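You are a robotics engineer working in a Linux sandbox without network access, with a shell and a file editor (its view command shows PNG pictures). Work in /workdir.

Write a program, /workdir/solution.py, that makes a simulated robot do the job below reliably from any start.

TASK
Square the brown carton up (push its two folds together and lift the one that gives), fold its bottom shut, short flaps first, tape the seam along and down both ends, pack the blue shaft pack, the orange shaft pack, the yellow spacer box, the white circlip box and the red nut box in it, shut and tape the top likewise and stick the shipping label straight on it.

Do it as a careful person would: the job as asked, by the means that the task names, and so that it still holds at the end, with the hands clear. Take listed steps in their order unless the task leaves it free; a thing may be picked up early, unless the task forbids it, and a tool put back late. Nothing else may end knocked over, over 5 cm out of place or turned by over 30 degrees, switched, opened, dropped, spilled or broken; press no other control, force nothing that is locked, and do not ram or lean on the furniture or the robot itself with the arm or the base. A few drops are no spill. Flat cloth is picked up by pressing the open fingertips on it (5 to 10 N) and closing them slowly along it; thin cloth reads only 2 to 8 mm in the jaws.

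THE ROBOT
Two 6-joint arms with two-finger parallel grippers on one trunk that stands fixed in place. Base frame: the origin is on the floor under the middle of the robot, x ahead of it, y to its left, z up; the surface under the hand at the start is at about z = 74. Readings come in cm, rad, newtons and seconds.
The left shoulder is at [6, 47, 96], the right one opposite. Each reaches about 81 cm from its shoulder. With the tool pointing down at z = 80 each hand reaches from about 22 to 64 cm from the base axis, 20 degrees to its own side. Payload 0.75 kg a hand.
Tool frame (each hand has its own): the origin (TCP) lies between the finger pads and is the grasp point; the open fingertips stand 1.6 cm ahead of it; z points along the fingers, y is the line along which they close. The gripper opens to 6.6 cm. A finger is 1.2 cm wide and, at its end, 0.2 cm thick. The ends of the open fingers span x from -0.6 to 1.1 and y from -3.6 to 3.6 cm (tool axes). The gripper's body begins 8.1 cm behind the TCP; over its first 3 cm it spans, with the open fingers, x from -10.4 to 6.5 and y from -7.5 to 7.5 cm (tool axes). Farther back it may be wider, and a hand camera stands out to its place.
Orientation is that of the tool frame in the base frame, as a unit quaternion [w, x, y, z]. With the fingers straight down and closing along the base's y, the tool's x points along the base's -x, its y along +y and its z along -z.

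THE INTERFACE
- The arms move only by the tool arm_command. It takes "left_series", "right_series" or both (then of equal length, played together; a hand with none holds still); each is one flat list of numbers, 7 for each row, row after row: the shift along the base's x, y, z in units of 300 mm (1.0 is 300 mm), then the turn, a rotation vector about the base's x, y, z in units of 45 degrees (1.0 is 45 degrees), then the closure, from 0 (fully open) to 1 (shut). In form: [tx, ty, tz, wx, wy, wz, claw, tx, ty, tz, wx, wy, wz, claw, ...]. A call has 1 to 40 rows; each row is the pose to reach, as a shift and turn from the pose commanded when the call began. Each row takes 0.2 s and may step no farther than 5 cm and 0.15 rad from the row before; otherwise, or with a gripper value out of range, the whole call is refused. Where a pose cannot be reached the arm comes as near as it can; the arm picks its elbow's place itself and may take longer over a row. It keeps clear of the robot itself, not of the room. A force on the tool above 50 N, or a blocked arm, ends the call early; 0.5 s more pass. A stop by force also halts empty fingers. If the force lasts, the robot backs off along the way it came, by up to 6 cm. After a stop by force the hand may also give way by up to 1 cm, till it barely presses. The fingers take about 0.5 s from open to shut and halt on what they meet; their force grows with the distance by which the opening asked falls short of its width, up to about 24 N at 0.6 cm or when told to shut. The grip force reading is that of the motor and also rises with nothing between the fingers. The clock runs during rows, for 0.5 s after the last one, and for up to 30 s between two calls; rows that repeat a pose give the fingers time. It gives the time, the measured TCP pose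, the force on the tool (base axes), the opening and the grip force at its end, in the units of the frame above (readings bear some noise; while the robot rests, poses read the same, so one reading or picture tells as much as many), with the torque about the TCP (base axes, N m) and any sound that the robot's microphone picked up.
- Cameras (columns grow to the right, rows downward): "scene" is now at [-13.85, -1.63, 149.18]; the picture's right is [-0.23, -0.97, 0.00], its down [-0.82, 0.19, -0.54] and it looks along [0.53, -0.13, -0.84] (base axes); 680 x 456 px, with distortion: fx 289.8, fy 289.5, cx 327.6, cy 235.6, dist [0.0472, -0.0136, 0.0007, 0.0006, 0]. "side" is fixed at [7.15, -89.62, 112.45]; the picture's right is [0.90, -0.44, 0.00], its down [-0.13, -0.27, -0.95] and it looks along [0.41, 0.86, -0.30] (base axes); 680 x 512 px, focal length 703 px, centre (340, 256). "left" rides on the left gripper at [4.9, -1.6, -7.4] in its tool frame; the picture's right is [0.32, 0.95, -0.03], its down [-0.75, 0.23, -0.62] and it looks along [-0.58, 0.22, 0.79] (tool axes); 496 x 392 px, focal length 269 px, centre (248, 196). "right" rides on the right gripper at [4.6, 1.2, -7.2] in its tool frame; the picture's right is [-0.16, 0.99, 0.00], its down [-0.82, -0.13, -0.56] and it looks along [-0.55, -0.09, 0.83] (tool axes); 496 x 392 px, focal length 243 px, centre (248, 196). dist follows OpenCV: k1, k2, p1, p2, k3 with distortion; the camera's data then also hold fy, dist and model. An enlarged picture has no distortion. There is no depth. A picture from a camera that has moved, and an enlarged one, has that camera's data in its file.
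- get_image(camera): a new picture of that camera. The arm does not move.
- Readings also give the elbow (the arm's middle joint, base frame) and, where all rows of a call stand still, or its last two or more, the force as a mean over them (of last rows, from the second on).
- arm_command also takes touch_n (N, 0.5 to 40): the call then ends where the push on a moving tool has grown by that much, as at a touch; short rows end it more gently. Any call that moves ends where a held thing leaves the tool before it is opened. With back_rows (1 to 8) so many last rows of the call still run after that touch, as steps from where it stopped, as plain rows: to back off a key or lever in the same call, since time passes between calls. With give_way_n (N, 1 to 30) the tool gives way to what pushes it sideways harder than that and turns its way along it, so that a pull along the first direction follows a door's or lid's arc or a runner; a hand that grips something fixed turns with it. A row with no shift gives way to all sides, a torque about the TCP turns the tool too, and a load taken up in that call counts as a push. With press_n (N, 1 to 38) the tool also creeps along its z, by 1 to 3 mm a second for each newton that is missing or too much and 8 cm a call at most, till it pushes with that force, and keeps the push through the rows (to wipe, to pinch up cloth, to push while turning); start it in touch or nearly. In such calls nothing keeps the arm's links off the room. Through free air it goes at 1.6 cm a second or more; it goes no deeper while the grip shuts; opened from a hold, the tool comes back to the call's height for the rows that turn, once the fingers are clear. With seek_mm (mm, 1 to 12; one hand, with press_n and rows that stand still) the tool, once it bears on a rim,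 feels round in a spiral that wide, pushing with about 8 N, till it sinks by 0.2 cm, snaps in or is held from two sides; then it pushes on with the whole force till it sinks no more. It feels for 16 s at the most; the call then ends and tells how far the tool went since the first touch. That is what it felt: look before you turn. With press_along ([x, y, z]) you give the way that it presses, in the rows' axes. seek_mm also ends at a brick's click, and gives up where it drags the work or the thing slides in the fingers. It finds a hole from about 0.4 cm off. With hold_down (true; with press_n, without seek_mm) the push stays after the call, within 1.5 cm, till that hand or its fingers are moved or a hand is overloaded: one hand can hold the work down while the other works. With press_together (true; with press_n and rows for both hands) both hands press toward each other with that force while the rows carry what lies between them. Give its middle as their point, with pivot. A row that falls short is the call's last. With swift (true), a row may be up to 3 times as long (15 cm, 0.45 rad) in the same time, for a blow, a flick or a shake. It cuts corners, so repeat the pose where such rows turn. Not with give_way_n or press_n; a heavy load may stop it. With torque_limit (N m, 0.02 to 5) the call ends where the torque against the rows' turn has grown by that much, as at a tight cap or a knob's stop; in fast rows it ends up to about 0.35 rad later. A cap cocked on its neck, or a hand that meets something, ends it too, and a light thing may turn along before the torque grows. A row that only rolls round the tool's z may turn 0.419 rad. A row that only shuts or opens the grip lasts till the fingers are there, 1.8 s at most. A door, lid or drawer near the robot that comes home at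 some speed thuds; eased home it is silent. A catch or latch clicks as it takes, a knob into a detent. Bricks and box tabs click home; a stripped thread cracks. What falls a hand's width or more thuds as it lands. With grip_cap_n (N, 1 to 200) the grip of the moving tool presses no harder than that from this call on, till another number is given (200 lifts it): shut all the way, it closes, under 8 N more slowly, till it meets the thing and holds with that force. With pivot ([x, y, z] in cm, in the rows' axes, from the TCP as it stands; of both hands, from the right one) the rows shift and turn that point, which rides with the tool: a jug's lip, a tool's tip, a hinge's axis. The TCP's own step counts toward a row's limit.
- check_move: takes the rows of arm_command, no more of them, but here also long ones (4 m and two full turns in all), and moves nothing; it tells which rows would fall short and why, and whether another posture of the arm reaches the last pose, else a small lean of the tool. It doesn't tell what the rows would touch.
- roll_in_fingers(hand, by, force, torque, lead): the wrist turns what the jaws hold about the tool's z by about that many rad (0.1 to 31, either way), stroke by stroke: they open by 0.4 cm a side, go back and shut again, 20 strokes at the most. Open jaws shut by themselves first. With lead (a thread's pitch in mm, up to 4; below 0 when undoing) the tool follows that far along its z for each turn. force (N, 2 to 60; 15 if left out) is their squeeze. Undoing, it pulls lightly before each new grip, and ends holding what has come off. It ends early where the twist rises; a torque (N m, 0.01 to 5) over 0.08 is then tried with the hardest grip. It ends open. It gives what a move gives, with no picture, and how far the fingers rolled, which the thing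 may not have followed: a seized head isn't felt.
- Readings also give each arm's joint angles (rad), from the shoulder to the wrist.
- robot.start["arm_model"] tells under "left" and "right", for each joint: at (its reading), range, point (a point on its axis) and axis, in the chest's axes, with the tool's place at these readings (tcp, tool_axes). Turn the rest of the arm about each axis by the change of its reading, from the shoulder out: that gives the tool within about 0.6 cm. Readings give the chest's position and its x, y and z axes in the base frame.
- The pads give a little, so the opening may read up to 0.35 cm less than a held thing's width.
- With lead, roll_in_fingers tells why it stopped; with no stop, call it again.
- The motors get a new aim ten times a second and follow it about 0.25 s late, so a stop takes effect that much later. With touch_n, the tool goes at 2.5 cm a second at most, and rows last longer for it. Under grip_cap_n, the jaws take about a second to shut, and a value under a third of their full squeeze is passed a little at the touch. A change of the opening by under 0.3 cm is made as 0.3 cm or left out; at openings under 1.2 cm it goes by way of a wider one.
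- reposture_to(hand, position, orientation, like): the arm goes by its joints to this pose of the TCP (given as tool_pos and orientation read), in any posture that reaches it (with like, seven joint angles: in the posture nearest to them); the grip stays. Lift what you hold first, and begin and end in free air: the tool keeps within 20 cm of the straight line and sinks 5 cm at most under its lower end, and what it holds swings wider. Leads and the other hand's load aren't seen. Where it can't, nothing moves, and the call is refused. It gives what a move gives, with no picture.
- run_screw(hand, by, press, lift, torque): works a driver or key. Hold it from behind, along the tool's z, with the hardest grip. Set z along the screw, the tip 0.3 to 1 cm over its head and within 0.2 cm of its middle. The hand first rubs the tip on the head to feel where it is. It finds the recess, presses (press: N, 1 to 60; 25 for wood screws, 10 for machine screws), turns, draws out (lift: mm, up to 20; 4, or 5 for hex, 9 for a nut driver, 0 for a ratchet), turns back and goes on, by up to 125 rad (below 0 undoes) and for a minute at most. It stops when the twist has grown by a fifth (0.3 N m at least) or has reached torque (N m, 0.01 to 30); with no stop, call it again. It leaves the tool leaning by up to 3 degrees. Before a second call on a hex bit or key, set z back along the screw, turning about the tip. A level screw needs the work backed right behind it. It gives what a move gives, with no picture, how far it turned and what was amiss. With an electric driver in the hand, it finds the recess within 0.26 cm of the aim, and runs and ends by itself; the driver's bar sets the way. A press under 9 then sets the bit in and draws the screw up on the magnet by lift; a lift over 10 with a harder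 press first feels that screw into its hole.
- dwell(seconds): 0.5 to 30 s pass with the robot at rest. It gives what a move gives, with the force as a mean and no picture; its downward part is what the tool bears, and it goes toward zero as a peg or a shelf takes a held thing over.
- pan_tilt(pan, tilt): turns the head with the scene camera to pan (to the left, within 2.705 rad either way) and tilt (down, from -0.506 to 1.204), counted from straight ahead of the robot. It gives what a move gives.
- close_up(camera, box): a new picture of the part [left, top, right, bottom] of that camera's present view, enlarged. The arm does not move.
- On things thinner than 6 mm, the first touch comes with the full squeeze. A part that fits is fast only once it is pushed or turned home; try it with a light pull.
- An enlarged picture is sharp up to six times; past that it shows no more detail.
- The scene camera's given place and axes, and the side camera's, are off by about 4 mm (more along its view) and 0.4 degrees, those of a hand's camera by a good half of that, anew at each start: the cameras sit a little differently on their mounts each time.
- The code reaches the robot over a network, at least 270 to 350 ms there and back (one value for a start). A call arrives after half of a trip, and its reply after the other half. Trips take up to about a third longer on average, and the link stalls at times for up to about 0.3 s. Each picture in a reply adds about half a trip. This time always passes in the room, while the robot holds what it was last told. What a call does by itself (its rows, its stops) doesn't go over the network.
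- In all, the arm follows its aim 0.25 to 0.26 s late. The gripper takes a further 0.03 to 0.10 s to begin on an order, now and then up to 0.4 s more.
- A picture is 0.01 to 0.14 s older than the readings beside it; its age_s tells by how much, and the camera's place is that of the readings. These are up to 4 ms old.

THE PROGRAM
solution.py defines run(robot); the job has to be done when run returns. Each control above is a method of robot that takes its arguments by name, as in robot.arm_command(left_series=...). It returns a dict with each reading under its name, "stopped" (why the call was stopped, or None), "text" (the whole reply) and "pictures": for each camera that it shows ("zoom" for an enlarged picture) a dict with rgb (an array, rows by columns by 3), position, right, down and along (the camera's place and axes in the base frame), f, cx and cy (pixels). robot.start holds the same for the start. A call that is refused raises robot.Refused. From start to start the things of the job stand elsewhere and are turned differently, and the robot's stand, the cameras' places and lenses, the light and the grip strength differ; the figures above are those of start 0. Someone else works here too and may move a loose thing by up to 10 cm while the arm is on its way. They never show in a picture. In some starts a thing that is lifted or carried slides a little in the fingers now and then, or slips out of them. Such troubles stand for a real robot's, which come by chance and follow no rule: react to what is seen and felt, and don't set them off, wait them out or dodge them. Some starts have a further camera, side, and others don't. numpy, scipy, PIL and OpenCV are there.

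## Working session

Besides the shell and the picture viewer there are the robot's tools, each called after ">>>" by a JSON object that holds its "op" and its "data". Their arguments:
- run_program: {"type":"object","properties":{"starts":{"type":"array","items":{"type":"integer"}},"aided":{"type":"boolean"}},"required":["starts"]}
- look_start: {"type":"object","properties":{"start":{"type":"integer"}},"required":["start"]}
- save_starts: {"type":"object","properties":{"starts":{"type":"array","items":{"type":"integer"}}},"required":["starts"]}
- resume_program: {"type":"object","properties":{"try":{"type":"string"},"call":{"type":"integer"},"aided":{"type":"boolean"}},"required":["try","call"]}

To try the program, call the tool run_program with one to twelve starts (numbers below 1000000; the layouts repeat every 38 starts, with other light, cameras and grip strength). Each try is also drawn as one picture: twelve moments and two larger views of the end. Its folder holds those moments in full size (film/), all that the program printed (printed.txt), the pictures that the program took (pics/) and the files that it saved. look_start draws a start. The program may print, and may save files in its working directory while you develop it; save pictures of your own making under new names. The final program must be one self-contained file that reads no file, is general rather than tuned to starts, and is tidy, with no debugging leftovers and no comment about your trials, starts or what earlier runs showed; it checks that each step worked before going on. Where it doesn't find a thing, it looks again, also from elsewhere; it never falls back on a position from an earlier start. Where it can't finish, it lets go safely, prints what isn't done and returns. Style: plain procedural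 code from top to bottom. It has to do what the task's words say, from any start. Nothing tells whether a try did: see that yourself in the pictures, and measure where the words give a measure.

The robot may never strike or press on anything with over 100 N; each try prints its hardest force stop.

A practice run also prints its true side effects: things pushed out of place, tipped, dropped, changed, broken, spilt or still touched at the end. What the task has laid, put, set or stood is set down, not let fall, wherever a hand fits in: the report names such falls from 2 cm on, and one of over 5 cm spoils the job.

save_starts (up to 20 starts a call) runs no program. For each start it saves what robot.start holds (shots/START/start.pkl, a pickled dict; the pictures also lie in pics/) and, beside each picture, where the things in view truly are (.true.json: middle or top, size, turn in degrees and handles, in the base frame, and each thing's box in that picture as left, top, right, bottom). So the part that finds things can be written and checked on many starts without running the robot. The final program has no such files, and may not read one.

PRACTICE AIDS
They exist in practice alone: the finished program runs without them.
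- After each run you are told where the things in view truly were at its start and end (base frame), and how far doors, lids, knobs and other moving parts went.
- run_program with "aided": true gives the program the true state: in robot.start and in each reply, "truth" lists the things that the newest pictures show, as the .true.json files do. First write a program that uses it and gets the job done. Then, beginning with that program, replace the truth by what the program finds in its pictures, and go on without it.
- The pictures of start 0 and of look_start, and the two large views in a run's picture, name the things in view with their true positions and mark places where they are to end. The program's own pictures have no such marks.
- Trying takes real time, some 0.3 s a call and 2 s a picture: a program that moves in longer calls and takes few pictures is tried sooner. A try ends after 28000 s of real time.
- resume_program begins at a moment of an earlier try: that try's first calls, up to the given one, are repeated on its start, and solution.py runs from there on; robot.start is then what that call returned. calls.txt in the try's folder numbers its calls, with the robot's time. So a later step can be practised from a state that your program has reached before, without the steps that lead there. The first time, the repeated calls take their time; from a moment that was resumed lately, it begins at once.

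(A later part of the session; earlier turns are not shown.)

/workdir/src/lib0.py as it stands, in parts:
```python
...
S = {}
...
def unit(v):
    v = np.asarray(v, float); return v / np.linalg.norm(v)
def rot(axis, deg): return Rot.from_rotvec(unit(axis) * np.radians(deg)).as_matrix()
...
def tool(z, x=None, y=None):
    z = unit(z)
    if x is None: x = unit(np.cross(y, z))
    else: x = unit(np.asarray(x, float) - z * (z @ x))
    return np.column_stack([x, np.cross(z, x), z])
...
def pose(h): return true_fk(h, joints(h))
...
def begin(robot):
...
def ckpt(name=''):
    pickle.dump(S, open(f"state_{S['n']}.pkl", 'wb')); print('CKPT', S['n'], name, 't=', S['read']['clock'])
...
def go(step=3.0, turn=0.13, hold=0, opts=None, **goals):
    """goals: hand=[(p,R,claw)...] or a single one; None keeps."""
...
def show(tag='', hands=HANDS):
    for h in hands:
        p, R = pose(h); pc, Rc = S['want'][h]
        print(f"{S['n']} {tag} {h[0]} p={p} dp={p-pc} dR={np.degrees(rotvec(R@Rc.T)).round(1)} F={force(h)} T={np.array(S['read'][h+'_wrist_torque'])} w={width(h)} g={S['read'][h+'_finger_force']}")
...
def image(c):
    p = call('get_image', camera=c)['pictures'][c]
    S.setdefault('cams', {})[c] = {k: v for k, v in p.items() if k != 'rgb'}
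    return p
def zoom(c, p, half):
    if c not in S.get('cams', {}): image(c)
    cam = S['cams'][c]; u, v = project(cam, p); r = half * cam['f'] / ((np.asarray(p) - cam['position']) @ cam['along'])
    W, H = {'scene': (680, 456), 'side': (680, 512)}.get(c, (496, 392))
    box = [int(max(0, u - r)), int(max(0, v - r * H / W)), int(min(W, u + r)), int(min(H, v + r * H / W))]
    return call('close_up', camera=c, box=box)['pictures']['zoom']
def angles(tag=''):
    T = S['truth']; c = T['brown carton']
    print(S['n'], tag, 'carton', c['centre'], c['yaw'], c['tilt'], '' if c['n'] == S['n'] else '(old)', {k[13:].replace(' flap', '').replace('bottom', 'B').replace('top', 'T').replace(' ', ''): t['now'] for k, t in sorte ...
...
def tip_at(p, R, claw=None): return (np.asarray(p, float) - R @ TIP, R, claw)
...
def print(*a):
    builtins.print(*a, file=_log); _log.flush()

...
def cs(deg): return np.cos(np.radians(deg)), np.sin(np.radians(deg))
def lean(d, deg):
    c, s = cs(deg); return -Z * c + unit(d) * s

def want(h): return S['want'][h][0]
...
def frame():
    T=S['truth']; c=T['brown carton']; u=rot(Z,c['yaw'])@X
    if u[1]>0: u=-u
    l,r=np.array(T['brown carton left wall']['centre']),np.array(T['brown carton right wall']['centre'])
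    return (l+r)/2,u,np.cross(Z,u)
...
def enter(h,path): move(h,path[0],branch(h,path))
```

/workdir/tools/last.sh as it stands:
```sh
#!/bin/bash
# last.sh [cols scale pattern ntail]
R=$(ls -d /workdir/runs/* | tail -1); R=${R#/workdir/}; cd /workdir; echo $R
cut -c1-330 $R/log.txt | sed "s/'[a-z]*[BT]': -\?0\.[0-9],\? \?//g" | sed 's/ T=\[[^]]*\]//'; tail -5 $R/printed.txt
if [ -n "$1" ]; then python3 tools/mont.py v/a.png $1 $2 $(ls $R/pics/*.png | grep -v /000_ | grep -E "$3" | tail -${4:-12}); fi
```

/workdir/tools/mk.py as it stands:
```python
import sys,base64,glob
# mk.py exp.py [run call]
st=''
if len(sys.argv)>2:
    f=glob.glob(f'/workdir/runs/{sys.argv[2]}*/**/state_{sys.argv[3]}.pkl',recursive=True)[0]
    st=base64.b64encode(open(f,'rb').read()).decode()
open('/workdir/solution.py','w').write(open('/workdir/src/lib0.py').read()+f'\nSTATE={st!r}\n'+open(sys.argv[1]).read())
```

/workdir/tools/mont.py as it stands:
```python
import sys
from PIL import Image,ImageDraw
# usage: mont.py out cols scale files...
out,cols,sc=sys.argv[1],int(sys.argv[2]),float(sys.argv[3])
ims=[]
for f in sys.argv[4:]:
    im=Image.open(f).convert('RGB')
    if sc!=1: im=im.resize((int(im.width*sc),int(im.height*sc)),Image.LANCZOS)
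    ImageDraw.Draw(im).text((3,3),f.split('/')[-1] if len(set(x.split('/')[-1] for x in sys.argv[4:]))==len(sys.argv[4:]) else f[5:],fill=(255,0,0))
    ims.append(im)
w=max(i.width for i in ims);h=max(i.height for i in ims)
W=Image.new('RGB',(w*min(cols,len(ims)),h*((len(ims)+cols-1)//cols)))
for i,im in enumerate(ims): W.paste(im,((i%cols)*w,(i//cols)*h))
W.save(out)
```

View /workdir/v/a.png

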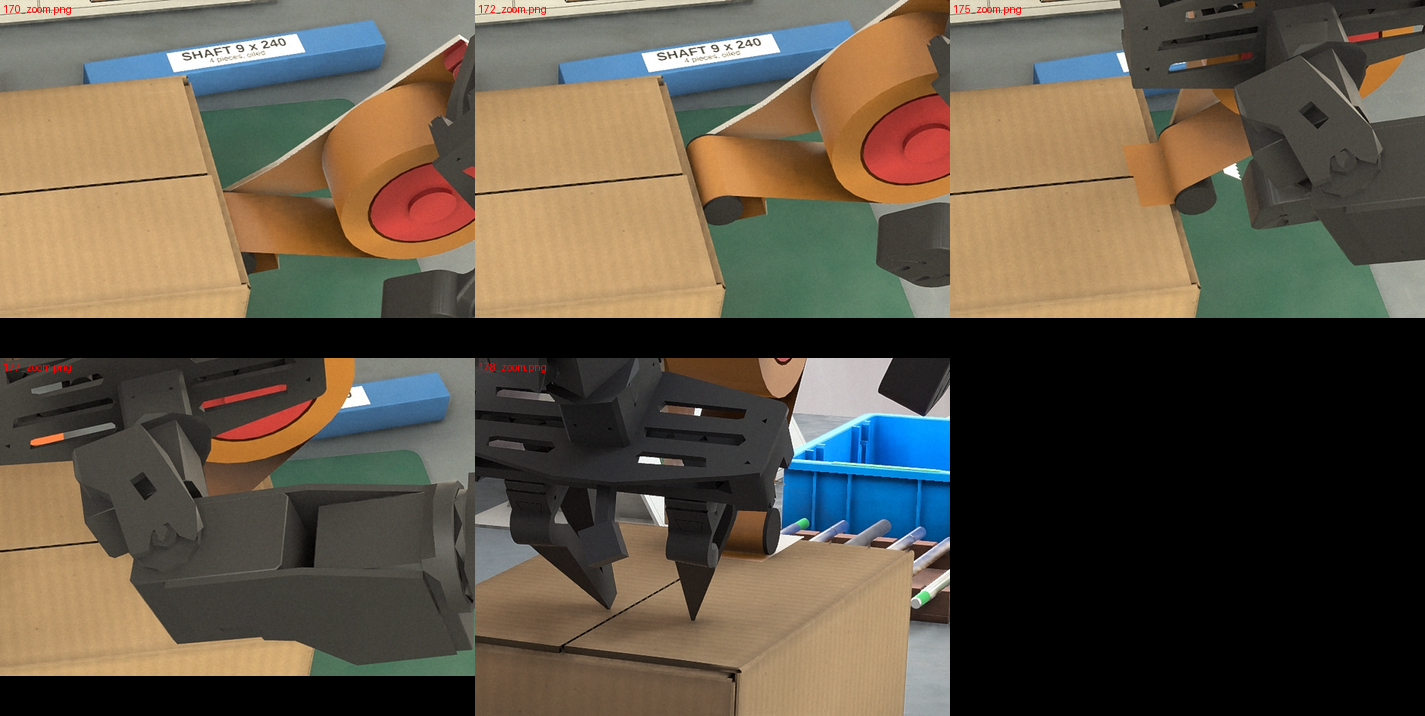

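```bash
cd /workdir && cat >> src/lib0.py <<'EOF'
CAM={'left':(np.array([4.9,-1.6,-7.4]),unit([-0.58,0.22,0.79])),'right':(np.array([4.6,1.2,-7.2]),unit([-0.55,-0.09,0.83]))}
def peek(h,eye,target):
    d=unit(np.asarray(target)-eye); up=unit(Z-d*d[2]); c,s=cs(25); R=tool(c*d-s*up,x=-up)
    return (np.asarray(eye)-R@CAM[h][0],R,0)
def gun_now():
    g=S['truth']['red tape gun']; C=np.array(g['centre']); d=unit(np.array(g['handles'][0])-C); ax=pose('right')[1][:,2]
    ax=unit(ax-d*(ax@d)); a=-rot(ax,10.4)@d; b=np.cross(ax,a)
    return C+14.5*a+5.15*b,a,b
EOF
cat > exp/e31.py <<'EOF'
def run(robot):
    begin(robot); M,u,w=frame(); M=np.array([37.9,-2.9,86.9])
    ROL=np.array([-19.0,-3.35,-0.8])
    def gun(uu,z,ph):
        R=rot(-w,ph)@tool(w,x=Z); return (M+uu*u+z*Z-R@ROL,R)
    def look(uu):
        show('',['right']); zoom('side',M+uu*u+7*Z,14); angles(); r,a,b=gun_now()
        print('   roller',np.array([u,w,Z])@(r-M),'phi',np.degrees(np.arctan2(a@u,-a[2])).round(1))
    look(8)
    go(left=[(want('left')+6*Z,),(want('left')+10*Z-20*u,)],step=2); look(6)
    enter('left',[peek('left',M+20*w-16*u+12*Z,M+8*u+6*Z)]); image('left'); zoom('left',M+8*u+6*Z,10); ckpt()
    go(right=gun(4,5.5,-10),step=0.8,turn=0.08); look(6); zoom('left',M+8*u+6*Z,10)
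    go(right=gun(-4,5.5,-10),step=0.8); look(2); zoom('left',M+2*u+6*Z,12)
    go(right=gun(-12,5.5,-10),step=0.8); look(-4); zoom('left',M-4*u+6*Z,14); ckpt()
EOF
python3 tools/mk.py exp/e31.py 038 138 && python3 tools/dry.py 20 | tail -8
```

```text
Traceback (most recent call last):
  File "/workdir/tools/dry.py", line 21, in <module>
    m.run(Rb()); print('dry ok')
    ~~~~~^^^^^^
  File "/workdir/solution.py", line 260, in run
    enter('left',[peek('left',M+20*w-16*u+12*Z,M+8*u+6*Z)]); image('left'); zoom('left',M+8*u+6*Z,10); ckpt()
    ~~~~~^^^^^^^^^^^^^^^^^^^^^^^^^^^^^^^^^^^^^^^^^^^^^^^^^^
  File "/workdir/solution.py", line 239, in enter
    def enter(h,path): move(h,path[0],branch(h,path))
                                      ~~~~~~^^^^^^^^
  File "/workdir/solution.py", line 238, in branch
    return int(np.argmax(sc))
               ~~~~~~~~~^^^^
ValueError: attempt to get argmax of an empty sequence
```

>>> {"op": "resume_program", "data": {"try": "038_start20", "call": 138, "aided": true}}

```text
start 20: the program crashed; ended at 245 s after 3 calls; force stops 0; side effects: ct gun is still touched; picture: runs/039_start20/film.png
truly, at the start (base frame, cm): brown carton middle [44.3, -0.7, 74.1], turned -92.0 degrees; blue shaft pack middle [64.3, -24.6, 75.1], turned -84.0 degrees; brown carton inside top [39.8, -0.5, 82.2], turned -92.0 degrees; orange shaft pack middle [63.7, 7.4, 75.1], turned -90.0 degrees; yellow spacer box middle [42.9, 37.6, 75.4], turned 138.0 degrees; white circlip box middle [30.3, 18.5, 75.4], turned 103.0 degrees; red nut box middle [43.8, 28.4, 75.4], turned 12.0 degrees; shipping label middle [54.1, 31.2, 81.2], turned -89.0 degrees; brown carton left bottom flap middle [35.8, 5.2, 74.7], turned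 to 0.0 degrees (shut 90.0, open 0.0); label feeder middle [56.7, 31.2, 77.4], turned -89.0 degrees; brown carton left wall middle [44.5, 4.8, 74.7], turned to 2.0 degrees (shut 90.0, open 0.0); brown carton front bottom flap middle [35.2, -0.3, 74.1], turned to 0.0 degrees (shut 90.0, open 0.0); brown carton back bottom flap middle [34.6, -16.3, 75.0], turned to 0.0 degrees (shut 90.0, open 0.0); brown carton left top flap middle [53.2, 4.5, 74.7], turned to 0.0 degrees (shut 90.0, open 0.0); brown carton back wall middle [43.7, -16.6, 75.0], turned to 178.0 degrees (shut 90.0, open 0.0); brown carton front top flap middle [53.4, -1.0, 74.1], turned to 0.0 degrees (shut 90.0, open 0.0)
truly, at the end (base frame, cm): brown carton middle [29.6, -2.8, 86.8], turned -89.0 degrees; blue shaft pack middle [64.3, -24.6, 75.1], turned -84.0 degrees; brown carton inside top [37.8, -2.7, 91.4], turned -89.0 degrees; orange shaft pack middle [63.7, 7.4, 75.1], turned -90.0 degrees; yellow spacer box middle [42.9, 37.6, 75.4], turned 138.0 degrees; white circlip box middle [29.9, 20.1, 75.4], turned 108.0 degrees; red nut box middle [43.8, 28.4, 75.4], turned 12.0 degrees; shipping label middle [54.1, 31.2, 81.2], turned -89.0 degrees; red tape gun middle [38.1, -10.5, 108.3], turned -86.0 degrees; brown carton left wall middle [37.6, 11.1, 86.9], turned to 90.7 degrees (shut 90.0, open 0.0); brown carton left bottom flap middle [37.7, 7.0, 91.6], turned to 90.0 degrees (shut 90.0, open 0.0); brown carton back bottom flap middle [41.9, -2.4, 92.0], turned to 90.3 degrees (shut 90.0, open 0.0); brown carton front bottom flap middle [33.6, -2.7, 91.9], turned to 90.3 degrees (shut 90.0, open 0.0); brown carton back wall middle [46.0, -2.3, 87.0], turned to 89.3 degrees (shut 90.0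, open 0.0); brown carton left top flap middle [37.7, 11.1, 78.2], turned to 0.0 degrees (shut 90.0, open 0.0); label feeder middle [56.7, 31.2, 77.4], turned -89.0 degrees
truly, parts that move: brown carton left bottom flap turns from 90 (shut) to 0 (open) degrees: 0 at the start, 0 to 90 on the way, 90 at the end; brown carton left wall turns from 90 (shut) to 0 (open) degrees: 2 at the start, 2 to 90.7 on the way, 90.7 at the end; brown carton front bottom flap turns from 90 (shut) to 0 (open) degrees: 0 at the start, 0 to 90.3 on the way, 90.3 at the end; brown carton back bottom flap turns from 90 (shut) to 0 (open) degrees: 0 at the start, 0 to 90.3 on the way, 90.3 at the end; brown carton left top flap turns from 90 (shut) to 0 (open) degrees: 0 at the start, 0 to 0 on the way, 0 at the end; brown carton back wall turns from 90 (shut) to 0 (open) degrees: 178 at the start, 89.3 to 178 on the way, 89.3 at the end; brown carton front top flap turns from 90 (shut) to 0 (open) degrees: 0 at the start, -2.2 to 0 on the way, -2.2 at the end; brown carton right bottom flap turns from 90 (shut) to 0 (open) degrees: 90 at the start, 90 to 90 on the way, 90 at the end
Traceback (most recent call last):
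  File "solution.py", line 260, in run
    enter('left',[peek('left',M+20*w-16*u+12*Z,M+8*u+6*Z)]); image('left'); zoom('left',M+8*u+6*Z,10); ckpt()
    ~~~~~^^^^^^^^^^^^^^^^^^^^^^^^^^^^^^^^^^^^^^^^^^^^^^^^^^
  File "solution.py", line 239, in enter
    def enter(h,path): move(h,path[0],branch(h,path))
                                      ~~~~~~^^^^^^^^
  File "solution.py", line 238, in branch
    return int(np.argmax(sc))
               ~~~~~~~~~^^^^
ValueError: attempt to get argmax of an empty sequence
```

```bash
cd /workdir && tools/last.sh 4 0.65 'zoom' 8
```

```text
runs/039_start20
138  r p=[ 38.82  -7.02 111.92] dp=[ 0.05 -0.14  0.22] dR=[-0.9 -0.3 -0.1] F=[ -2.2 -11.3   3.5] w=2.51 g=29.6
139  carton [29.8, -3.1, 86.8] -89.0 89  {'backB': 90.3, 'frontB': 90.3, 'frontT': -2.2, 'leftB': 90.0, 'leftwall': 90.7, 'rightB': 90.0}
   roller [9.08 0.48 6.07] phi 24.3
140  r p=[ 38.62  -6.84 111.98] dp=[-0.15  0.05  0.29] dR=[-0.4 -0.3  0.2] F=[-2.3 -8.6  2.5] w=2.51 g=29.7
141  carton [29.6, -2.8, 86.8] -89.0 89  {'backB': 90.3, 'backwall': 89.3, 'frontB': 90.3, 'leftB': 90.0, 'leftwall': 90.7, 'rightB': 90.0, 'rightwall': 90.7}
   roller [8.65 0.36 6.05] phi 23.5
    return _wrapit(obj, method, *args, **kwds)
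    result = getattr(arr, method)(*args, **kwds)
ValueError: attempt to get argmax of an empty sequence
```

View /workdir/v/a.png

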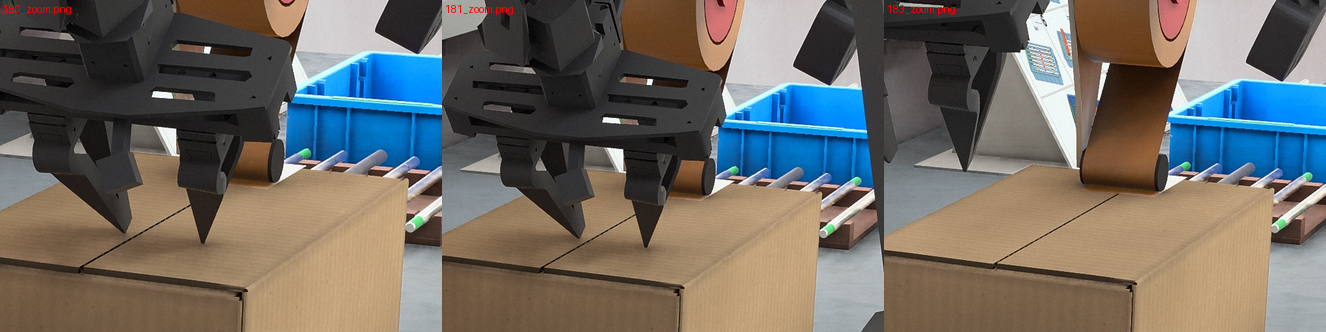

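```bash
cd /workdir && sed -i "s/peek('left',M+20\*w-16\*u+12\*Z,M+8\*u+6\*Z)/peek('left',M-14*w-22*u+12*Z,M+2*u+6*Z)/" exp/e31.py && cat >> src/lib0.py <<'EOF'
EOF
python3 - <<'EOF'
s=open('/workdir/tools/mk.py').read()
s=s.replace("+open(sys.argv[1]).read())","+open(sys.argv[1]).read()+'''\n_run=run\ndef run(robot):\n    import traceback\n    try: _run(robot)\n    except Exception as e:\n        print('CRASH',str(e)[:250],[f.lineno for f in traceback.extract_tb(e.__traceback__)])\n        if 'Rb' in str(type(robot)): raise\n''')")
open('/workdir/tools/mk.py','w').write(s)
EOF
python3 tools/mk.py exp/e31.py 038 138 && python3 tools/dry.py 20 2>&1| tail -1
```

```text
dry ok
```

>>> {"op": "resume_program", "data": {"try": "038_start20", "call": 138, "aided": true}}

```text
start 20: the program ran to its end; ended at 261 s after 15 calls; force stops 0; side effects: ct gun is still touched; picture: runs/040_start20/film.png
truly, at the start (base frame, cm): brown carton middle [44.3, -0.7, 74.1], turned -92.0 degrees; blue shaft pack middle [64.3, -24.6, 75.1], turned -84.0 degrees; brown carton inside top [39.8, -0.5, 82.2], turned -92.0 degrees; orange shaft pack middle [63.7, 7.4, 75.1], turned -90.0 degrees; yellow spacer box middle [42.9, 37.6, 75.4], turned 138.0 degrees; white circlip box middle [30.3, 18.5, 75.4], turned 103.0 degrees; red nut box middle [43.8, 28.4, 75.4], turned 12.0 degrees; shipping label middle [54.1, 31.2, 81.2], turned -89.0 degrees; brown carton left bottom flap middle [35.8, 5.2, 74.7], turned to 0.0 degrees (shut 90.0, open 0.0); label feeder middle [56.7, 31.2, 77.4], turned -89.0 degrees; brown carton left wall middle [44.5, 4.8, 74.7], turned to 2.0 degrees (shut 90.0, open 0.0); brown carton front bottom flap middle [35.2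, -0.3, 74.1], turned to 0.0 degrees (shut 90.0, open 0.0); brown carton back bottom flap middle [34.6, -16.3, 75.0], turned to 0.0 degrees (shut 90.0, open 0.0); brown carton left top flap middle [53.2, 4.5, 74.7], turned to 0.0 degrees (shut 90.0, open 0.0); brown carton back wall middle [43.7, -16.6, 75.0], turned to 178.0 degrees (shut 90.0, open 0.0); brown carton front top flap middle [53.4, -1.0, 74.1], turned to 0.0 degrees (shut 90.0, open 0.0)
truly, at the end (base frame, cm): brown carton middle [29.5, -2.8, 86.8], turned -89.0 degrees; blue shaft pack middle [64.3, -24.6, 75.1], turned -84.0 degrees; brown carton inside top [37.6, -2.7, 91.4], turned -89.0 degrees; orange shaft pack middle [63.7, 7.4, 75.1], turned -90.0 degrees; yellow spacer box middle [42.9, 37.6, 75.4], turned 138.0 degrees; white circlip box middle [29.9, 20.1, 75.4], turned 108.0 degrees; red nut box middle [43.8, 28.4, 75.4], turned 12.0 degrees; shipping label middle [54.1, 31.2, 81.2], turned -89.0 degrees; red tape gun middle [37.9, 1.8, 105.9], turned 90.0 degrees; brown carton left bottom flap middle [37.5, 7.0, 91.6], turned to 90.0 degrees (shut 90.0, open 0.0); brown carton left wall middle [37.4, 11.1, 86.9], turned to 90.7 degrees (shut 90.0, open 0.0); brown carton front bottom flap middle [33.5, -2.7, 91.9], turned to 90.3 degrees (shut 90.0, open 0.0); brown carton back bottom flap middle [41.7, -2.4, 92.0], turned to 90.3 degrees (shut 90.0, open 0.0); brown carton left top flap middle [37.5, 11.1, 78.2], turned to 0.0 degrees (shut 90.0, open 0.0); brown carton back wall middle [45.8, -2.3, 87.0], turned to 89.3 degrees (shut 90.0, open 0.0); brown carton front top flap middle [29.5, -2.8, 77.7], turned to -0.3 degrees (shut 90.0, open 0.0)
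truly, parts that move: brown carton left bottom flap turns from 90 (shut) to 0 (open) degrees: 0 at the start, 0 to 90 on the way, 90 at the end; brown carton left wall turns from 90 (shut) to 0 (open) degrees: 2 at the start, 2 to 90.7 on the way, 90.7 at the end; brown carton front bottom flap turns from 90 (shut) to 0 (open) degrees: 0 at the start, 0 to 90.3 on the way, 90.3 at the end; brown carton back bottom flap turns from 90 (shut) to 0 (open) degrees: 0 at the start, 0 to 90.3 on the way, 90.3 at the end; brown carton left top flap turns from 90 (shut) to 0 (open) degrees: 0 at the start, 0 to 0 on the way, 0 at the end; brown carton back wall turns from 90 (shut) to 0 (open) degrees: 178 at the start, 89.3 to 178 on the way, 89.3 at the end; brown carton front top flap turns from 90 (shut) to 0 (open) degrees: 0 at the start, -2.2 to 0 on the way, -0.3 at the end
```

```bash
cd /workdir && tools/last.sh 4 0.65 'zoom' 7
```

```text
runs/040_start20
138  r p=[ 38.82  -7.02 111.92] dp=[ 0.05 -0.14  0.22] dR=[-0.9 -0.3 -0.1] F=[ -2.2 -11.3   3.5] w=2.51 g=29.6
139  carton [29.8, -3.1, 86.8] -89.0 89  {'backB': 90.3, 'frontB': 90.3, 'frontT': -2.2, 'leftB': 90.0, 'leftwall': 90.7}
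   roller [9.08 0.48 6.07] phi 24.3
140  r p=[ 38.62  -6.84 111.98] dp=[-0.15  0.05  0.29] dR=[-0.4 -0.3  0.2] F=[-2.3 -8.6  2.5] w=2.51 g=29.7
141  carton [29.6, -2.8, 86.8] -89.0 89  {'backB': 90.3, 'backwall': 89.3, 'frontB': 90.3, 'leftB': 90.0, 'leftwall': 90.7}
   roller [8.65 0.36 6.05] phi 23.5
goj left [ 0.33 -0.11  1.95  0.71  1.13 -1.46] [ 0.92 -0.18  2.32  0.79  0.09 -0.78]
CKPT 144  t= 247.3
  ! 145 ['heard: rip']
145  r p=[ 38.88 -13.5  110.96] dp=[-0.01 -0.01  0.43] dR=[ 2.  -0.3  0.2] F=[3.  8.2 0.6] w=2.17 g=29.9
146  carton [29.5, -2.8, 86.8] -89.0 89  {'backB': 90.3, 'backwall': 89.3, 'frontB': 90.3, 'leftB': 90.0, 'leftwall': 90.7}
   roller [2.93 0.08 6.09] phi -13.4
  ! 148 ['heard: rip, rip']
148  r p=[ 38.77  -5.61 110.98] dp=[ 0.02 -0.13  0.45] dR=[ 2.3 -0.2 -0.4] F=[ -2.3 -10.9   2.7] w=2.17 g=30.5
149  carton [29.5, -2.8, 86.8] -89.0 89  {'backB': 90.3, 'backwall': 89.3, 'frontB': 90.3, 'leftB': 90.0, 'leftwall': 90.7}
   roller [-4.97  0.1   6.09] phi -13.4
  ! 151 ['heard: rip, rip']
151  r p=[ 38.64   2.45 110.96] dp=[ 0.03 -0.06  0.44] dR=[ 2.3 -0.2 -0. ] F=[ -3.4 -13.5   1.8] w=2.17 g=29.9
152  carton [29.5, -2.8, 86.8] -89.0 89  {'backB': 90.3, 'backwall': 89.3, 'frontB': 90.3, 'leftB': 90.0, 'leftwall': 90.7}
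   roller [-13.07   0.09   6.09] phi -13.4
CKPT 153  t= 259.8
```

View /workdir/v/a.png

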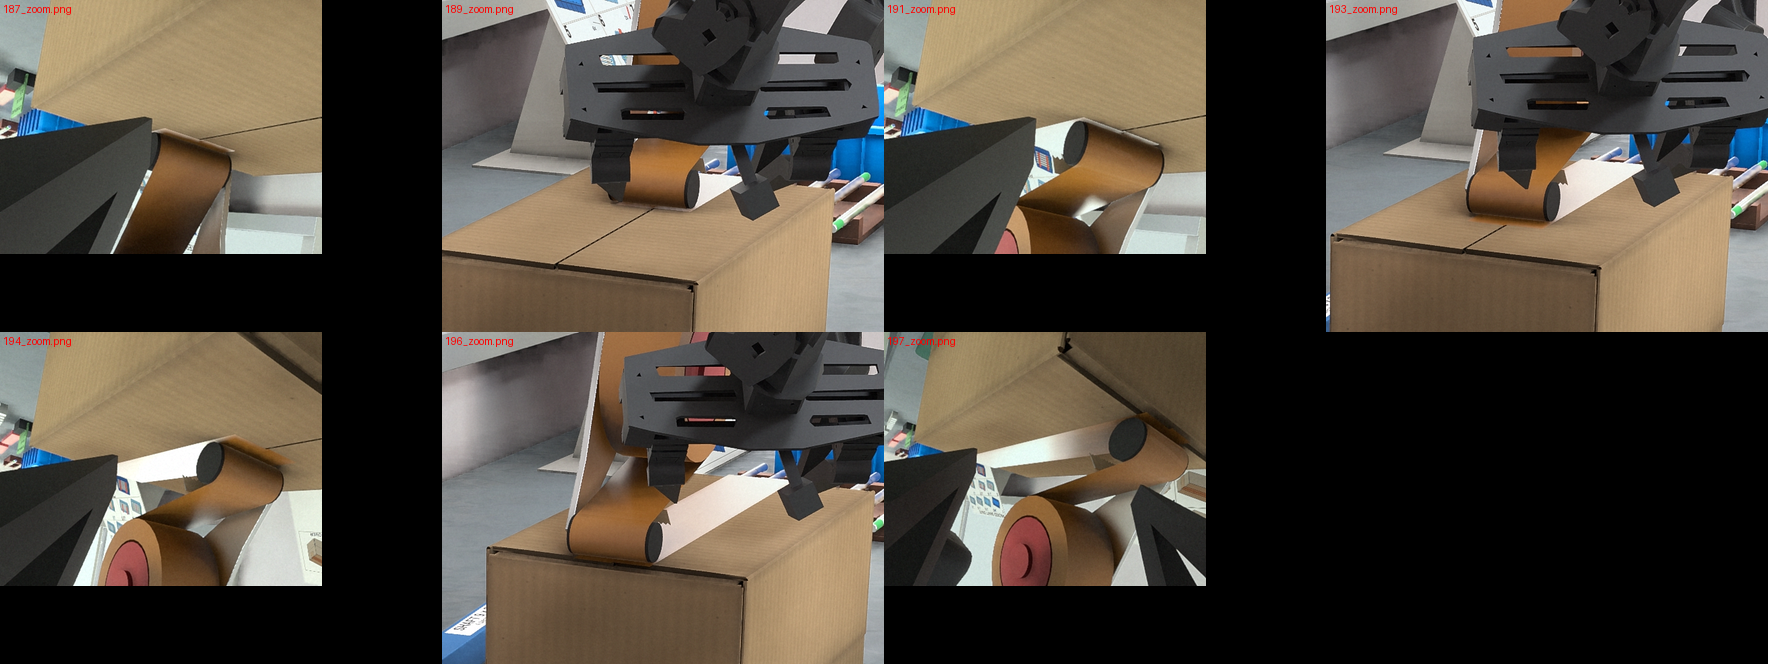

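```bash
cd /workdir && cat > exp/e32.py <<'EOF'
def run(robot):
    begin(robot); M,u,w=frame(); M=np.array([37.9,-2.9,86.9])
    ROL=np.array([-19.0,-3.35,-0.8])
    def gun(uu,z,ph):
        R=rot(-w,ph)@tool(w,x=Z); return (M+uu*u+z*Z-R@ROL,R)
    def look(uu):
        zoom('side',M+uu*u+5*Z,14); r,a,b=gun_now()
        print('   roller',np.array([u,w,Z])@(r-M),'phi',np.degrees(np.arctan2(a@u,-a[2])).round(1),S['truth']['brown carton']['centre'])
    go(left=(want('left')+12*Z+10*Y,))
    go(right=[gun(-14,5.5,-12),gun(-17,6.2,-14)],step=0.8); look(-12)
    go(right=gun(-17,12,-20),step=0.8); look(-12)
    go(right=gun(0,14,-20),step=1.5); look(-12)
    go(right=gun(22,14,-20),step=2); look(-12); zoom('scene',M+5*Z,20); angles(); ckpt()
    R=tool(lean(w+u,35),x=-w)
    enter('left',[tip_at(M-11*u+12*w+15*Z,R,1)]); go(left=[tip_at(M-11*u+12*w-2*Z,rot(Z,-45)@R,1),tip_at(M-12*u+2*w-2*Z,rot(Z,-45)@R,1)],step=1.5) if 0 else None
    R=tool(lean(u,35),x=-u)
    go(left=[tip_at(M-12*u-12*w+15*Z,R,1),tip_at(M-12*u-12*w+2*Z,R,1),tip_at(M-13*u-2*w+2*Z,R,1),tip_at(M-14*u+6*w+2*Z,R,1),tip_at(M-18*u+2*w+15*Z,R,1)],step=1.5)
    zoom('scene',M+5*Z,24); angles()
EOF
python3 tools/mk.py exp/e32.py 040 153 && python3 tools/dry.py 20 2>&1| tail -1
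```

```text
dry ok
```

>>> {"op": "resume_program", "data": {"try": "040_start20", "call": 153, "aided": true}}

```text
start 20: the program ran to its end; ended at 293 s after 14 calls; force stops 0; side effects: ct gun is still touched; picture: runs/041_start20/film.png
truly, at the start (base frame, cm): brown carton middle [44.3, -0.7, 74.1], turned -92.0 degrees; blue shaft pack middle [64.3, -24.6, 75.1], turned -84.0 degrees; brown carton inside top [39.8, -0.5, 82.2], turned -92.0 degrees; orange shaft pack middle [63.7, 7.4, 75.1], turned -90.0 degrees; yellow spacer box middle [42.9, 37.6, 75.4], turned 138.0 degrees; white circlip box middle [30.3, 18.5, 75.4], turned 103.0 degrees; red nut box middle [43.8, 28.4, 75.4], turned 12.0 degrees; shipping label middle [54.1, 31.2, 81.2], turned -89.0 degrees; brown carton left bottom flap middle [35.8, 5.2, 74.7], turned to 0.0 degrees (shut 90.0, open 0.0); label feeder middle [56.7, 31.2, 77.4], turned -89.0 degrees; brown carton left wall middle [44.5, 4.8, 74.7], turned to 2.0 degrees (shut 90.0, open 0.0); brown carton front bottom flap middle [35.2, -0.3, 74.1], turned to 0.0 degrees (shut 90.0, open 0.0); brown carton back bottom flap middle [34.6, -16.3, 75.0], turned to 0.0 degrees (shut 90.0, open 0.0); brown carton left top flap middle [53.2, 4.5, 74.7], turned to 0.0 degrees (shut 90.0, open 0.0); brown carton back wall middle [43.7, -16.6, 75.0], turned to 178.0 degrees (shut 90.0, open 0.0); brown carton front top flap middle [53.4, -1.0, 74.1], turned to 0.0 degrees (shut 90.0, open 0.0)
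truly, at the end (base frame, cm): brown carton middle [37.2, -1.2, 87.0], turned -118.0 degrees; blue shaft pack middle [64.3, -24.6, 75.1], turned -84.0 degrees; brown carton inside top [44.4, -5.0, 91.5], turned -118.0 degrees; orange shaft pack middle [63.7, 7.4, 75.1], turned -90.0 degrees; yellow spacer box middle [42.9, 37.6, 75.4], turned 138.0 degrees; white circlip box middle [29.9, 20.1, 75.4], turned 108.0 degrees; red nut box middle [43.8, 28.4, 75.4], turned 12.0 degrees; shipping label middle [54.1, 31.2, 81.2], turned -89.0 degrees; red tape gun middle [38.5, -34.4, 112.0], turned 92.0 degrees; brown carton left bottom flap middle [49.0, 3.6, 91.7], turned to 90.0 degrees (shut 90.0, open 0.0); brown carton left wall middle [50.8, 7.2, 87.0], turned to 90.7 degrees (shut 90.0, open 0.0); brown carton front bottom flap middle [40.8, -3.1, 92.1], turned to 90.3 degrees (shut 90.0, open 0.0); brown carton back bottom flap middle [48.1, -6.7, 92.1], turned to 90.3 degrees (shut 90.0, open 0.0); brown carton left top flap middle [50.8, 7.2, 78.3], turned to 0.0 degrees (shut 90.0, open 0.0); brown carton front top flap middle [37.1, -1.2, 77.9], turned to -0.7 degrees (shut 90.0, open 0.0); brown carton right bottom flap middle [39.9, -13.4, 91.7], turned to 90.0 degrees (shut 90.0, open 0.0)
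truly, parts that move: brown carton left bottom flap turns from 90 (shut) to 0 (open) degrees: 0 at the start, 0 to 90 on the way, 90 at the end; brown carton left wall turns from 90 (shut) to 0 (open) degrees: 2 at the start, 2 to 90.7 on the way, 90.7 at the end; brown carton front bottom flap turns from 90 (shut) to 0 (open) degrees: 0 at the start, 0 to 90.3 on the way, 90.3 at the end; brown carton back bottom flap turns from 90 (shut) to 0 (open) degrees: 0 at the start, 0 to 90.3 on the way, 90.3 at the end; brown carton left top flap turns from 90 (shut) to 0 (open) degrees: 0 at the start, 0 to 0 on the way, 0 at the end; brown carton back wall turns from 90 (shut) to 0 (open) degrees: 178 at the start, 89.3 to 178 on the way, 89.3 at the end; brown carton front top flap turns from 90 (shut) to 0 (open) degrees: 0 at the start, -2.2 to 0 on the way, -0.7 at the end; brown carton back top flap turns from 90 (shut) to 0 (open) degrees: 1.4 at the start, 1.4 to 1.4 on the way, 1.4 at the end
```

```bash
cd /workdir && tools/last.sh 3 0.65 'zoom' 6
```

```text
runs/041_start20
  ! 155 ['heard: snap']
   roller [-17.23  -0.55   4.6 ] phi -14.1 [29.4, -4.2, 86.8]
   roller [-17.52  -0.29   9.75] phi -20.1 [29.4, -4.2, 86.8]
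   roller [-0.43 -0.04 12.85] phi -20.7 [29.4, -4.2, 86.8]
   roller [21.57 -0.02 13.35] phi -20.7 [29.4, -4.2, 86.8]
163  carton [29.4, -4.2, 86.8] -89.0 89  {'backB': 90.3, 'frontB': 90.3, 'leftB': 90.0, 'leftwall': 90.7, 'rightB': 90.0, 'rightwall': 90.7}
CKPT 163  t= 276.0
goj left [ 0.6  -0.58  2.22  0.6   0.68 -0.69] [0.68 0.34 1.31 0.13 0.86 0.78]
167  carton [37.2, -1.2, 87.0] -118.0 90  {'backB': 90.3, 'frontB': 90.3, 'leftB': 90.0, 'leftwall': 90.7, 'rightB': 90.0}
```

View /workdir/v/a.png

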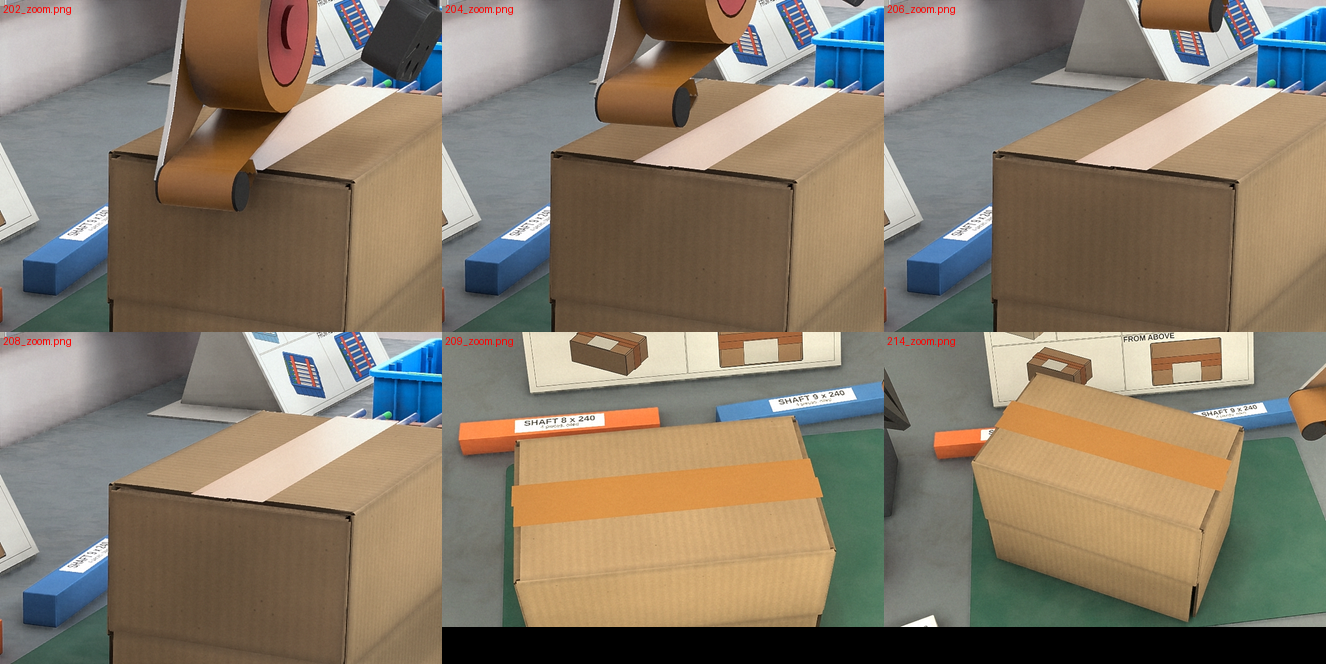

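```bash
cd /workdir; cat > exp/e33.py <<'EOF'
def run(robot):
    begin(robot); M,u,w=frame(); M=np.array([37.9,-2.9,86.9])
    ROL=np.array([-19.0,-3.35,-0.8])
    def gun(uu,z,ph):
        R=rot(-w,ph)@tool(w,x=Z); return (M+uu*u+z*Z-R@ROL,R)
    def look(tag):
        show(tag,['right']); image('scene'); r,a,b=gun_now()
        print('   roller',np.array([u,w,Z])@(r-M),'phi',np.degrees(np.arctan2(a@u,-a[2])).round(1),S['truth']['brown carton']['centre'])
    go(right=gun(17,1.5,-42),step=1); look('free')
    for k,uu in enumerate((14.2,13.4,12.6,11.8)):
        go(right=gun(uu,1.5,-42),step=0.4,hold=2); print('pressed',uu)
        go(right=gun(uu,4.6,-42),step=0.5); look(uu)
        go(right=gun(uu,1.5,-42),step=0.5); print('down')
    go(right=gun(18,1.5,-42),step=1); look('off')
EOF
python3 tools/mk.py exp/e33.py 037 128 && python3 tools/dry.py 20 2>&1| tail -1
```

```text
dry ok
```

>>> {"op": "resume_program", "data": {"try": "037_start20", "call": 128, "aided": true}}

```text
start 20: the program ran to its end; ended at 255 s after 20 calls; force stops 0; side effects: ct carton back bottom is still touched; ct carton front bottom is still touched; ct gun is still touched; picture: runs/042_start20/film.png
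truly, at the start (base frame, cm): brown carton middle [44.3, -0.7, 74.1], turned -92.0 degrees; blue shaft pack middle [64.3, -24.6, 75.1], turned -84.0 degrees; brown carton inside top [39.8, -0.5, 82.2], turned -92.0 degrees; orange shaft pack middle [63.7, 7.4, 75.1], turned -90.0 degrees; yellow spacer box middle [42.9, 37.6, 75.4], turned 138.0 degrees; white circlip box middle [30.3, 18.5, 75.4], turned 103.0 degrees; red nut box middle [43.8, 28.4, 75.4], turned 12.0 degrees; shipping label middle [54.1, 31.2, 81.2], turned -89.0 degrees; brown carton left bottom flap middle [35.8, 5.2, 74.7], turned to 0.0 degrees (shut 90.0, open 0.0); label feeder middle [56.7, 31.2, 77.4], turned -89.0 degrees; brown carton left wall middle [44.5, 4.8, 74.7], turned to 2.0 degrees (shut 90.0, open 0.0); brown carton front bottom flap middle [35.2, -0.3, 74.1], turned to 0.0 degrees (shut 90.0, open 0.0); brown carton back bottom flap middle [34.6, -16.3, 75.0], turned to 0.0 degrees (shut 90.0, open 0.0); brown carton left top flap middle [53.2, 4.5, 74.7], turned to 0.0 degrees (shut 90.0, open 0.0); brown carton back wall middle [43.7, -16.6, 75.0], turned to 178.0 degrees (shut 90.0, open 0.0); brown carton front top flap middle [53.4, -1.0, 74.1], turned to 0.0 degrees (shut 90.0, open 0.0)
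truly, at the end (base frame, cm): brown carton middle [29.8, -3.1, 86.8], turned -89.0 degrees; blue shaft pack middle [64.3, -24.6, 75.1], turned -84.0 degrees; brown carton inside top [37.9, -2.9, 91.4], turned -89.0 degrees; orange shaft pack middle [63.7, 7.4, 75.1], turned -90.0 degrees; yellow spacer box middle [42.9, 37.6, 75.4], turned 138.0 degrees; white circlip box middle [29.9, 20.1, 75.4], turned 108.0 degrees; red nut box middle [43.8, 28.4, 75.4], turned 12.0 degrees; shipping label middle [54.1, 31.2, 81.2], turned -89.0 degrees; brown carton left bottom flap middle [37.8, 6.8, 91.6], turned to 90.0 degrees (shut 90.0, open 0.0); red tape gun middle [38.4, -35.0, 95.1], turned 93.0 degrees; brown carton front bottom flap middle [33.8, -3.0, 91.9], turned to 90.3 degrees (shut 90.0, open 0.0); brown carton back bottom flap middle [42.1, -2.6, 92.0], turned to 90.2 degrees (shut 90.0, open 0.0); brown carton left wall middle [37.7, 10.9, 86.9], turned to 90.7 degrees (shut 90.0, open 0.0); brown carton back wall middle [46.2, -2.5, 87.0], turned to 89.3 degrees (shut 90.0, open 0.0); brown carton right bottom flap middle [38.1, -12.4, 91.6], turned to 90.0 degrees (shut 90.0, open 0.0); brown carton left top flap middle [37.9, 10.9, 78.2], turned to 0.0 degrees (shut 90.0, open 0.0)
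truly, parts that move: brown carton left bottom flap turns from 90 (shut) to 0 (open) degrees: 0 at the start, 0 to 90 on the way, 90 at the end; brown carton left wall turns from 90 (shut) to 0 (open) degrees: 2 at the start, 2 to 90.7 on the way, 90.7 at the end; brown carton front bottom flap turns from 90 (shut) to 0 (open) degrees: 0 at the start, 0 to 90.3 on the way, 90.3 at the end; brown carton back bottom flap turns from 90 (shut) to 0 (open) degrees: 0 at the start, 0 to 90.2 on the way, 90.2 at the end; brown carton left top flap turns from 90 (shut) to 0 (open) degrees: 0 at the start, 0 to 0 on the way, 0 at the end; brown carton back wall turns from 90 (shut) to 0 (open) degrees: 178 at the start, 89.3 to 178 on the way, 89.3 at the end; brown carton front top flap turns from 90 (shut) to 0 (open) degrees: 0 at the start, 0 to 0 on the way, 0 at the end; brown carton right bottom flap turns from 90 (shut) to 0 (open) degrees: 90 at the start, 90 to 90 on the way, 90 at the end
```

```bash
cd /workdir && tools/last.sh
```

```text
runs/042_start20
129 free r p=[ 39.13 -35.15  99.81] dp=[-0.13 -0.07 -0.47] dR=[-0.9  0.8  0.3] F=[-6.8 -3.6 -3.3] w=2.17 g=30.3
   roller [17.17  0.21  0.9 ] phi -41.3 [29.7, -3.1, 86.8]
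  ! 131 ['heard: rip']
pressed 14.2
132 14.2 r p=[ 39.08 -32.44 102.79] dp=[-0.13 -0.16 -0.59] dR=[-1.7  0.9 -0.2] F=[ -0.9  -1.9 -13.8] w=2.17 g=30.1
   roller [14.75  0.07  3.59] phi -39.9 [29.7, -3.1, 86.8]
down
pressed 13.4
  ! 136 ['heard: rip']
136 13.4 r p=[ 39.2  -31.96 102.74] dp=[ 0.   -0.48 -0.64] dR=[-2.7  1.  -0.9] F=[ -0.7  -5.6 -14.7] w=2.17 g=30.1
   roller [14.71  0.02  2.96] phi -38.1 [29.8, -3.1, 86.8]
  ! 138 ['heard: rip']
down
pressed 12.6
  ! 140 ['heard: rip']
140 12.6 r p=[ 39.2  -31.3  102.67] dp=[ 0.01 -0.61 -0.71] dR=[-3.   1.2 -1.3] F=[  0.9  -6.1 -13.5] w=2.24 g=30.0
   roller [14.71 -0.07  2.25] phi -35.4 [29.8, -3.1, 86.8]
  ! 142 ['heard: rip']
down
pressed 11.8
  ! 144 ['heard: rip']
144 11.8 r p=[ 39.23 -30.43 102.57] dp=[ 0.06 -0.55 -0.81] dR=[-3.4  1.  -0.9] F=[ -0.4  -6.2 -14.7] w=2.31 g=30.1
   roller [14.74  0.01  1.35] phi -32.1 [29.8, -3.1, 86.8]
  ! 146 ['heard: rip']
down
147 off r p=[ 39.21 -36.09  99.85] dp=[-0.07 -0.01 -0.43] dR=[-0.4  0.9 -0.1] F=[  5.6   7.7 -10.6] w=2.31 g=29.7
   roller [19.64 -0.19 -0.82] phi -34.6 [29.8, -3.1, 86.8]
```

```bash
cd /workdir && cat tools/lay.py | head -40; python3 tools/lay.py >/dev/null
```

```text
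import glob,json,numpy as np,cv2
def truth(s):
    T={}
    for f in glob.glob(f'/workdir/shots/{s}/pics/*.true.json'):
        for t in json.load(open(f))['things']: T[t['name']]=t
    if 'brown carton' not in T:
        for n,sg,d in (('front bottom',1,5.1),('front top',-1,5.1),('back bottom',1,5.1),('back top',-1,5.1)):
            t=T.get(f'brown carton {n} flap')
            if t:
                a=np.array(t['axis']); a=a*np.sign(-a[1]); w=np.array([-a[1],a[0],0]); c=np.array(t['pivot'])+sg*d*w-(16*a if 'back' in n else 0)
                T['brown carton']=dict(centre=list(c),yaw=np.degrees(np.arctan2(a[1],a[0]))); break
    return T
def rect(c,a,b,yaw):
    u=np.array([np.cos(np.radians(yaw)),np.sin(np.radians(yaw))]); w=np.array([-u[1],u[0]])
    return np.array([np.array(c[:2])+i*a/2*u+j*b/2*w for i,j in((1,1),(1,-1),(-1,-1),(-1,1))])
if __name__=='__main__':
    ims=[];k=2
    for s in range(38):
        T=truth(s); im=np.full((75*k,130*k,3),255,np.uint8)
        P=lambda p:np.int32(np.c_[(55-p[:,1])*k,(85-p[:,0])*k])
        cv2.line(im,(0,67*k),(130*k,67*k),(0,0,0)); cv2.line(im,(55*k,0),(55*k,75*k),(220,220,220))
        for y in (47,-47): cv2.circle(im,((55-y)*k,79*k),58*k,(200,200,200))
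        for n,t in T.items():
            col={'blue shaft pack':(255,0,0),'orange shaft pack':(0,140,255),'yellow spacer box':(0,220,220),'white circlip box':(150,150,150),'red nut box':(0,0,255),'label feeder':(0,0,0),'shipping label':(255,0,255),'red tape gun':(80,80,200)}.get(n)
            if col: cv2.fillPoly(im,[P(rect(t['centre'],*t['size'][:2],t['yaw']))],col)
        c=T['brown carton']; u=np.array([np.cos(np.radians(c['yaw'])),np.sin(np.radians(c['yaw']))])
        cv2.polylines(im,[P(rect(np.array(c['centre'][:2])+8*u,43,26,c['yaw']))],True,(30,90,140),1)
        cv2.putText(im,f"{s} {c['centre'][0]:.0f},{c['centre'][1]:.0f} {c['yaw']:.0f}",(2,12),0,0.42,(0,0,0)); cv2.rectangle(im,(0,0),(130*k-1,75*k-1),(0,0,0))
        ims.append(im)
    ims+=[ims[0]*0+255]*4
    cv2.imwrite('/workdir/v/lay.png',np.vstack([np.hstack(ims[i*6:i*6+6]) for i in range(7)]))
```

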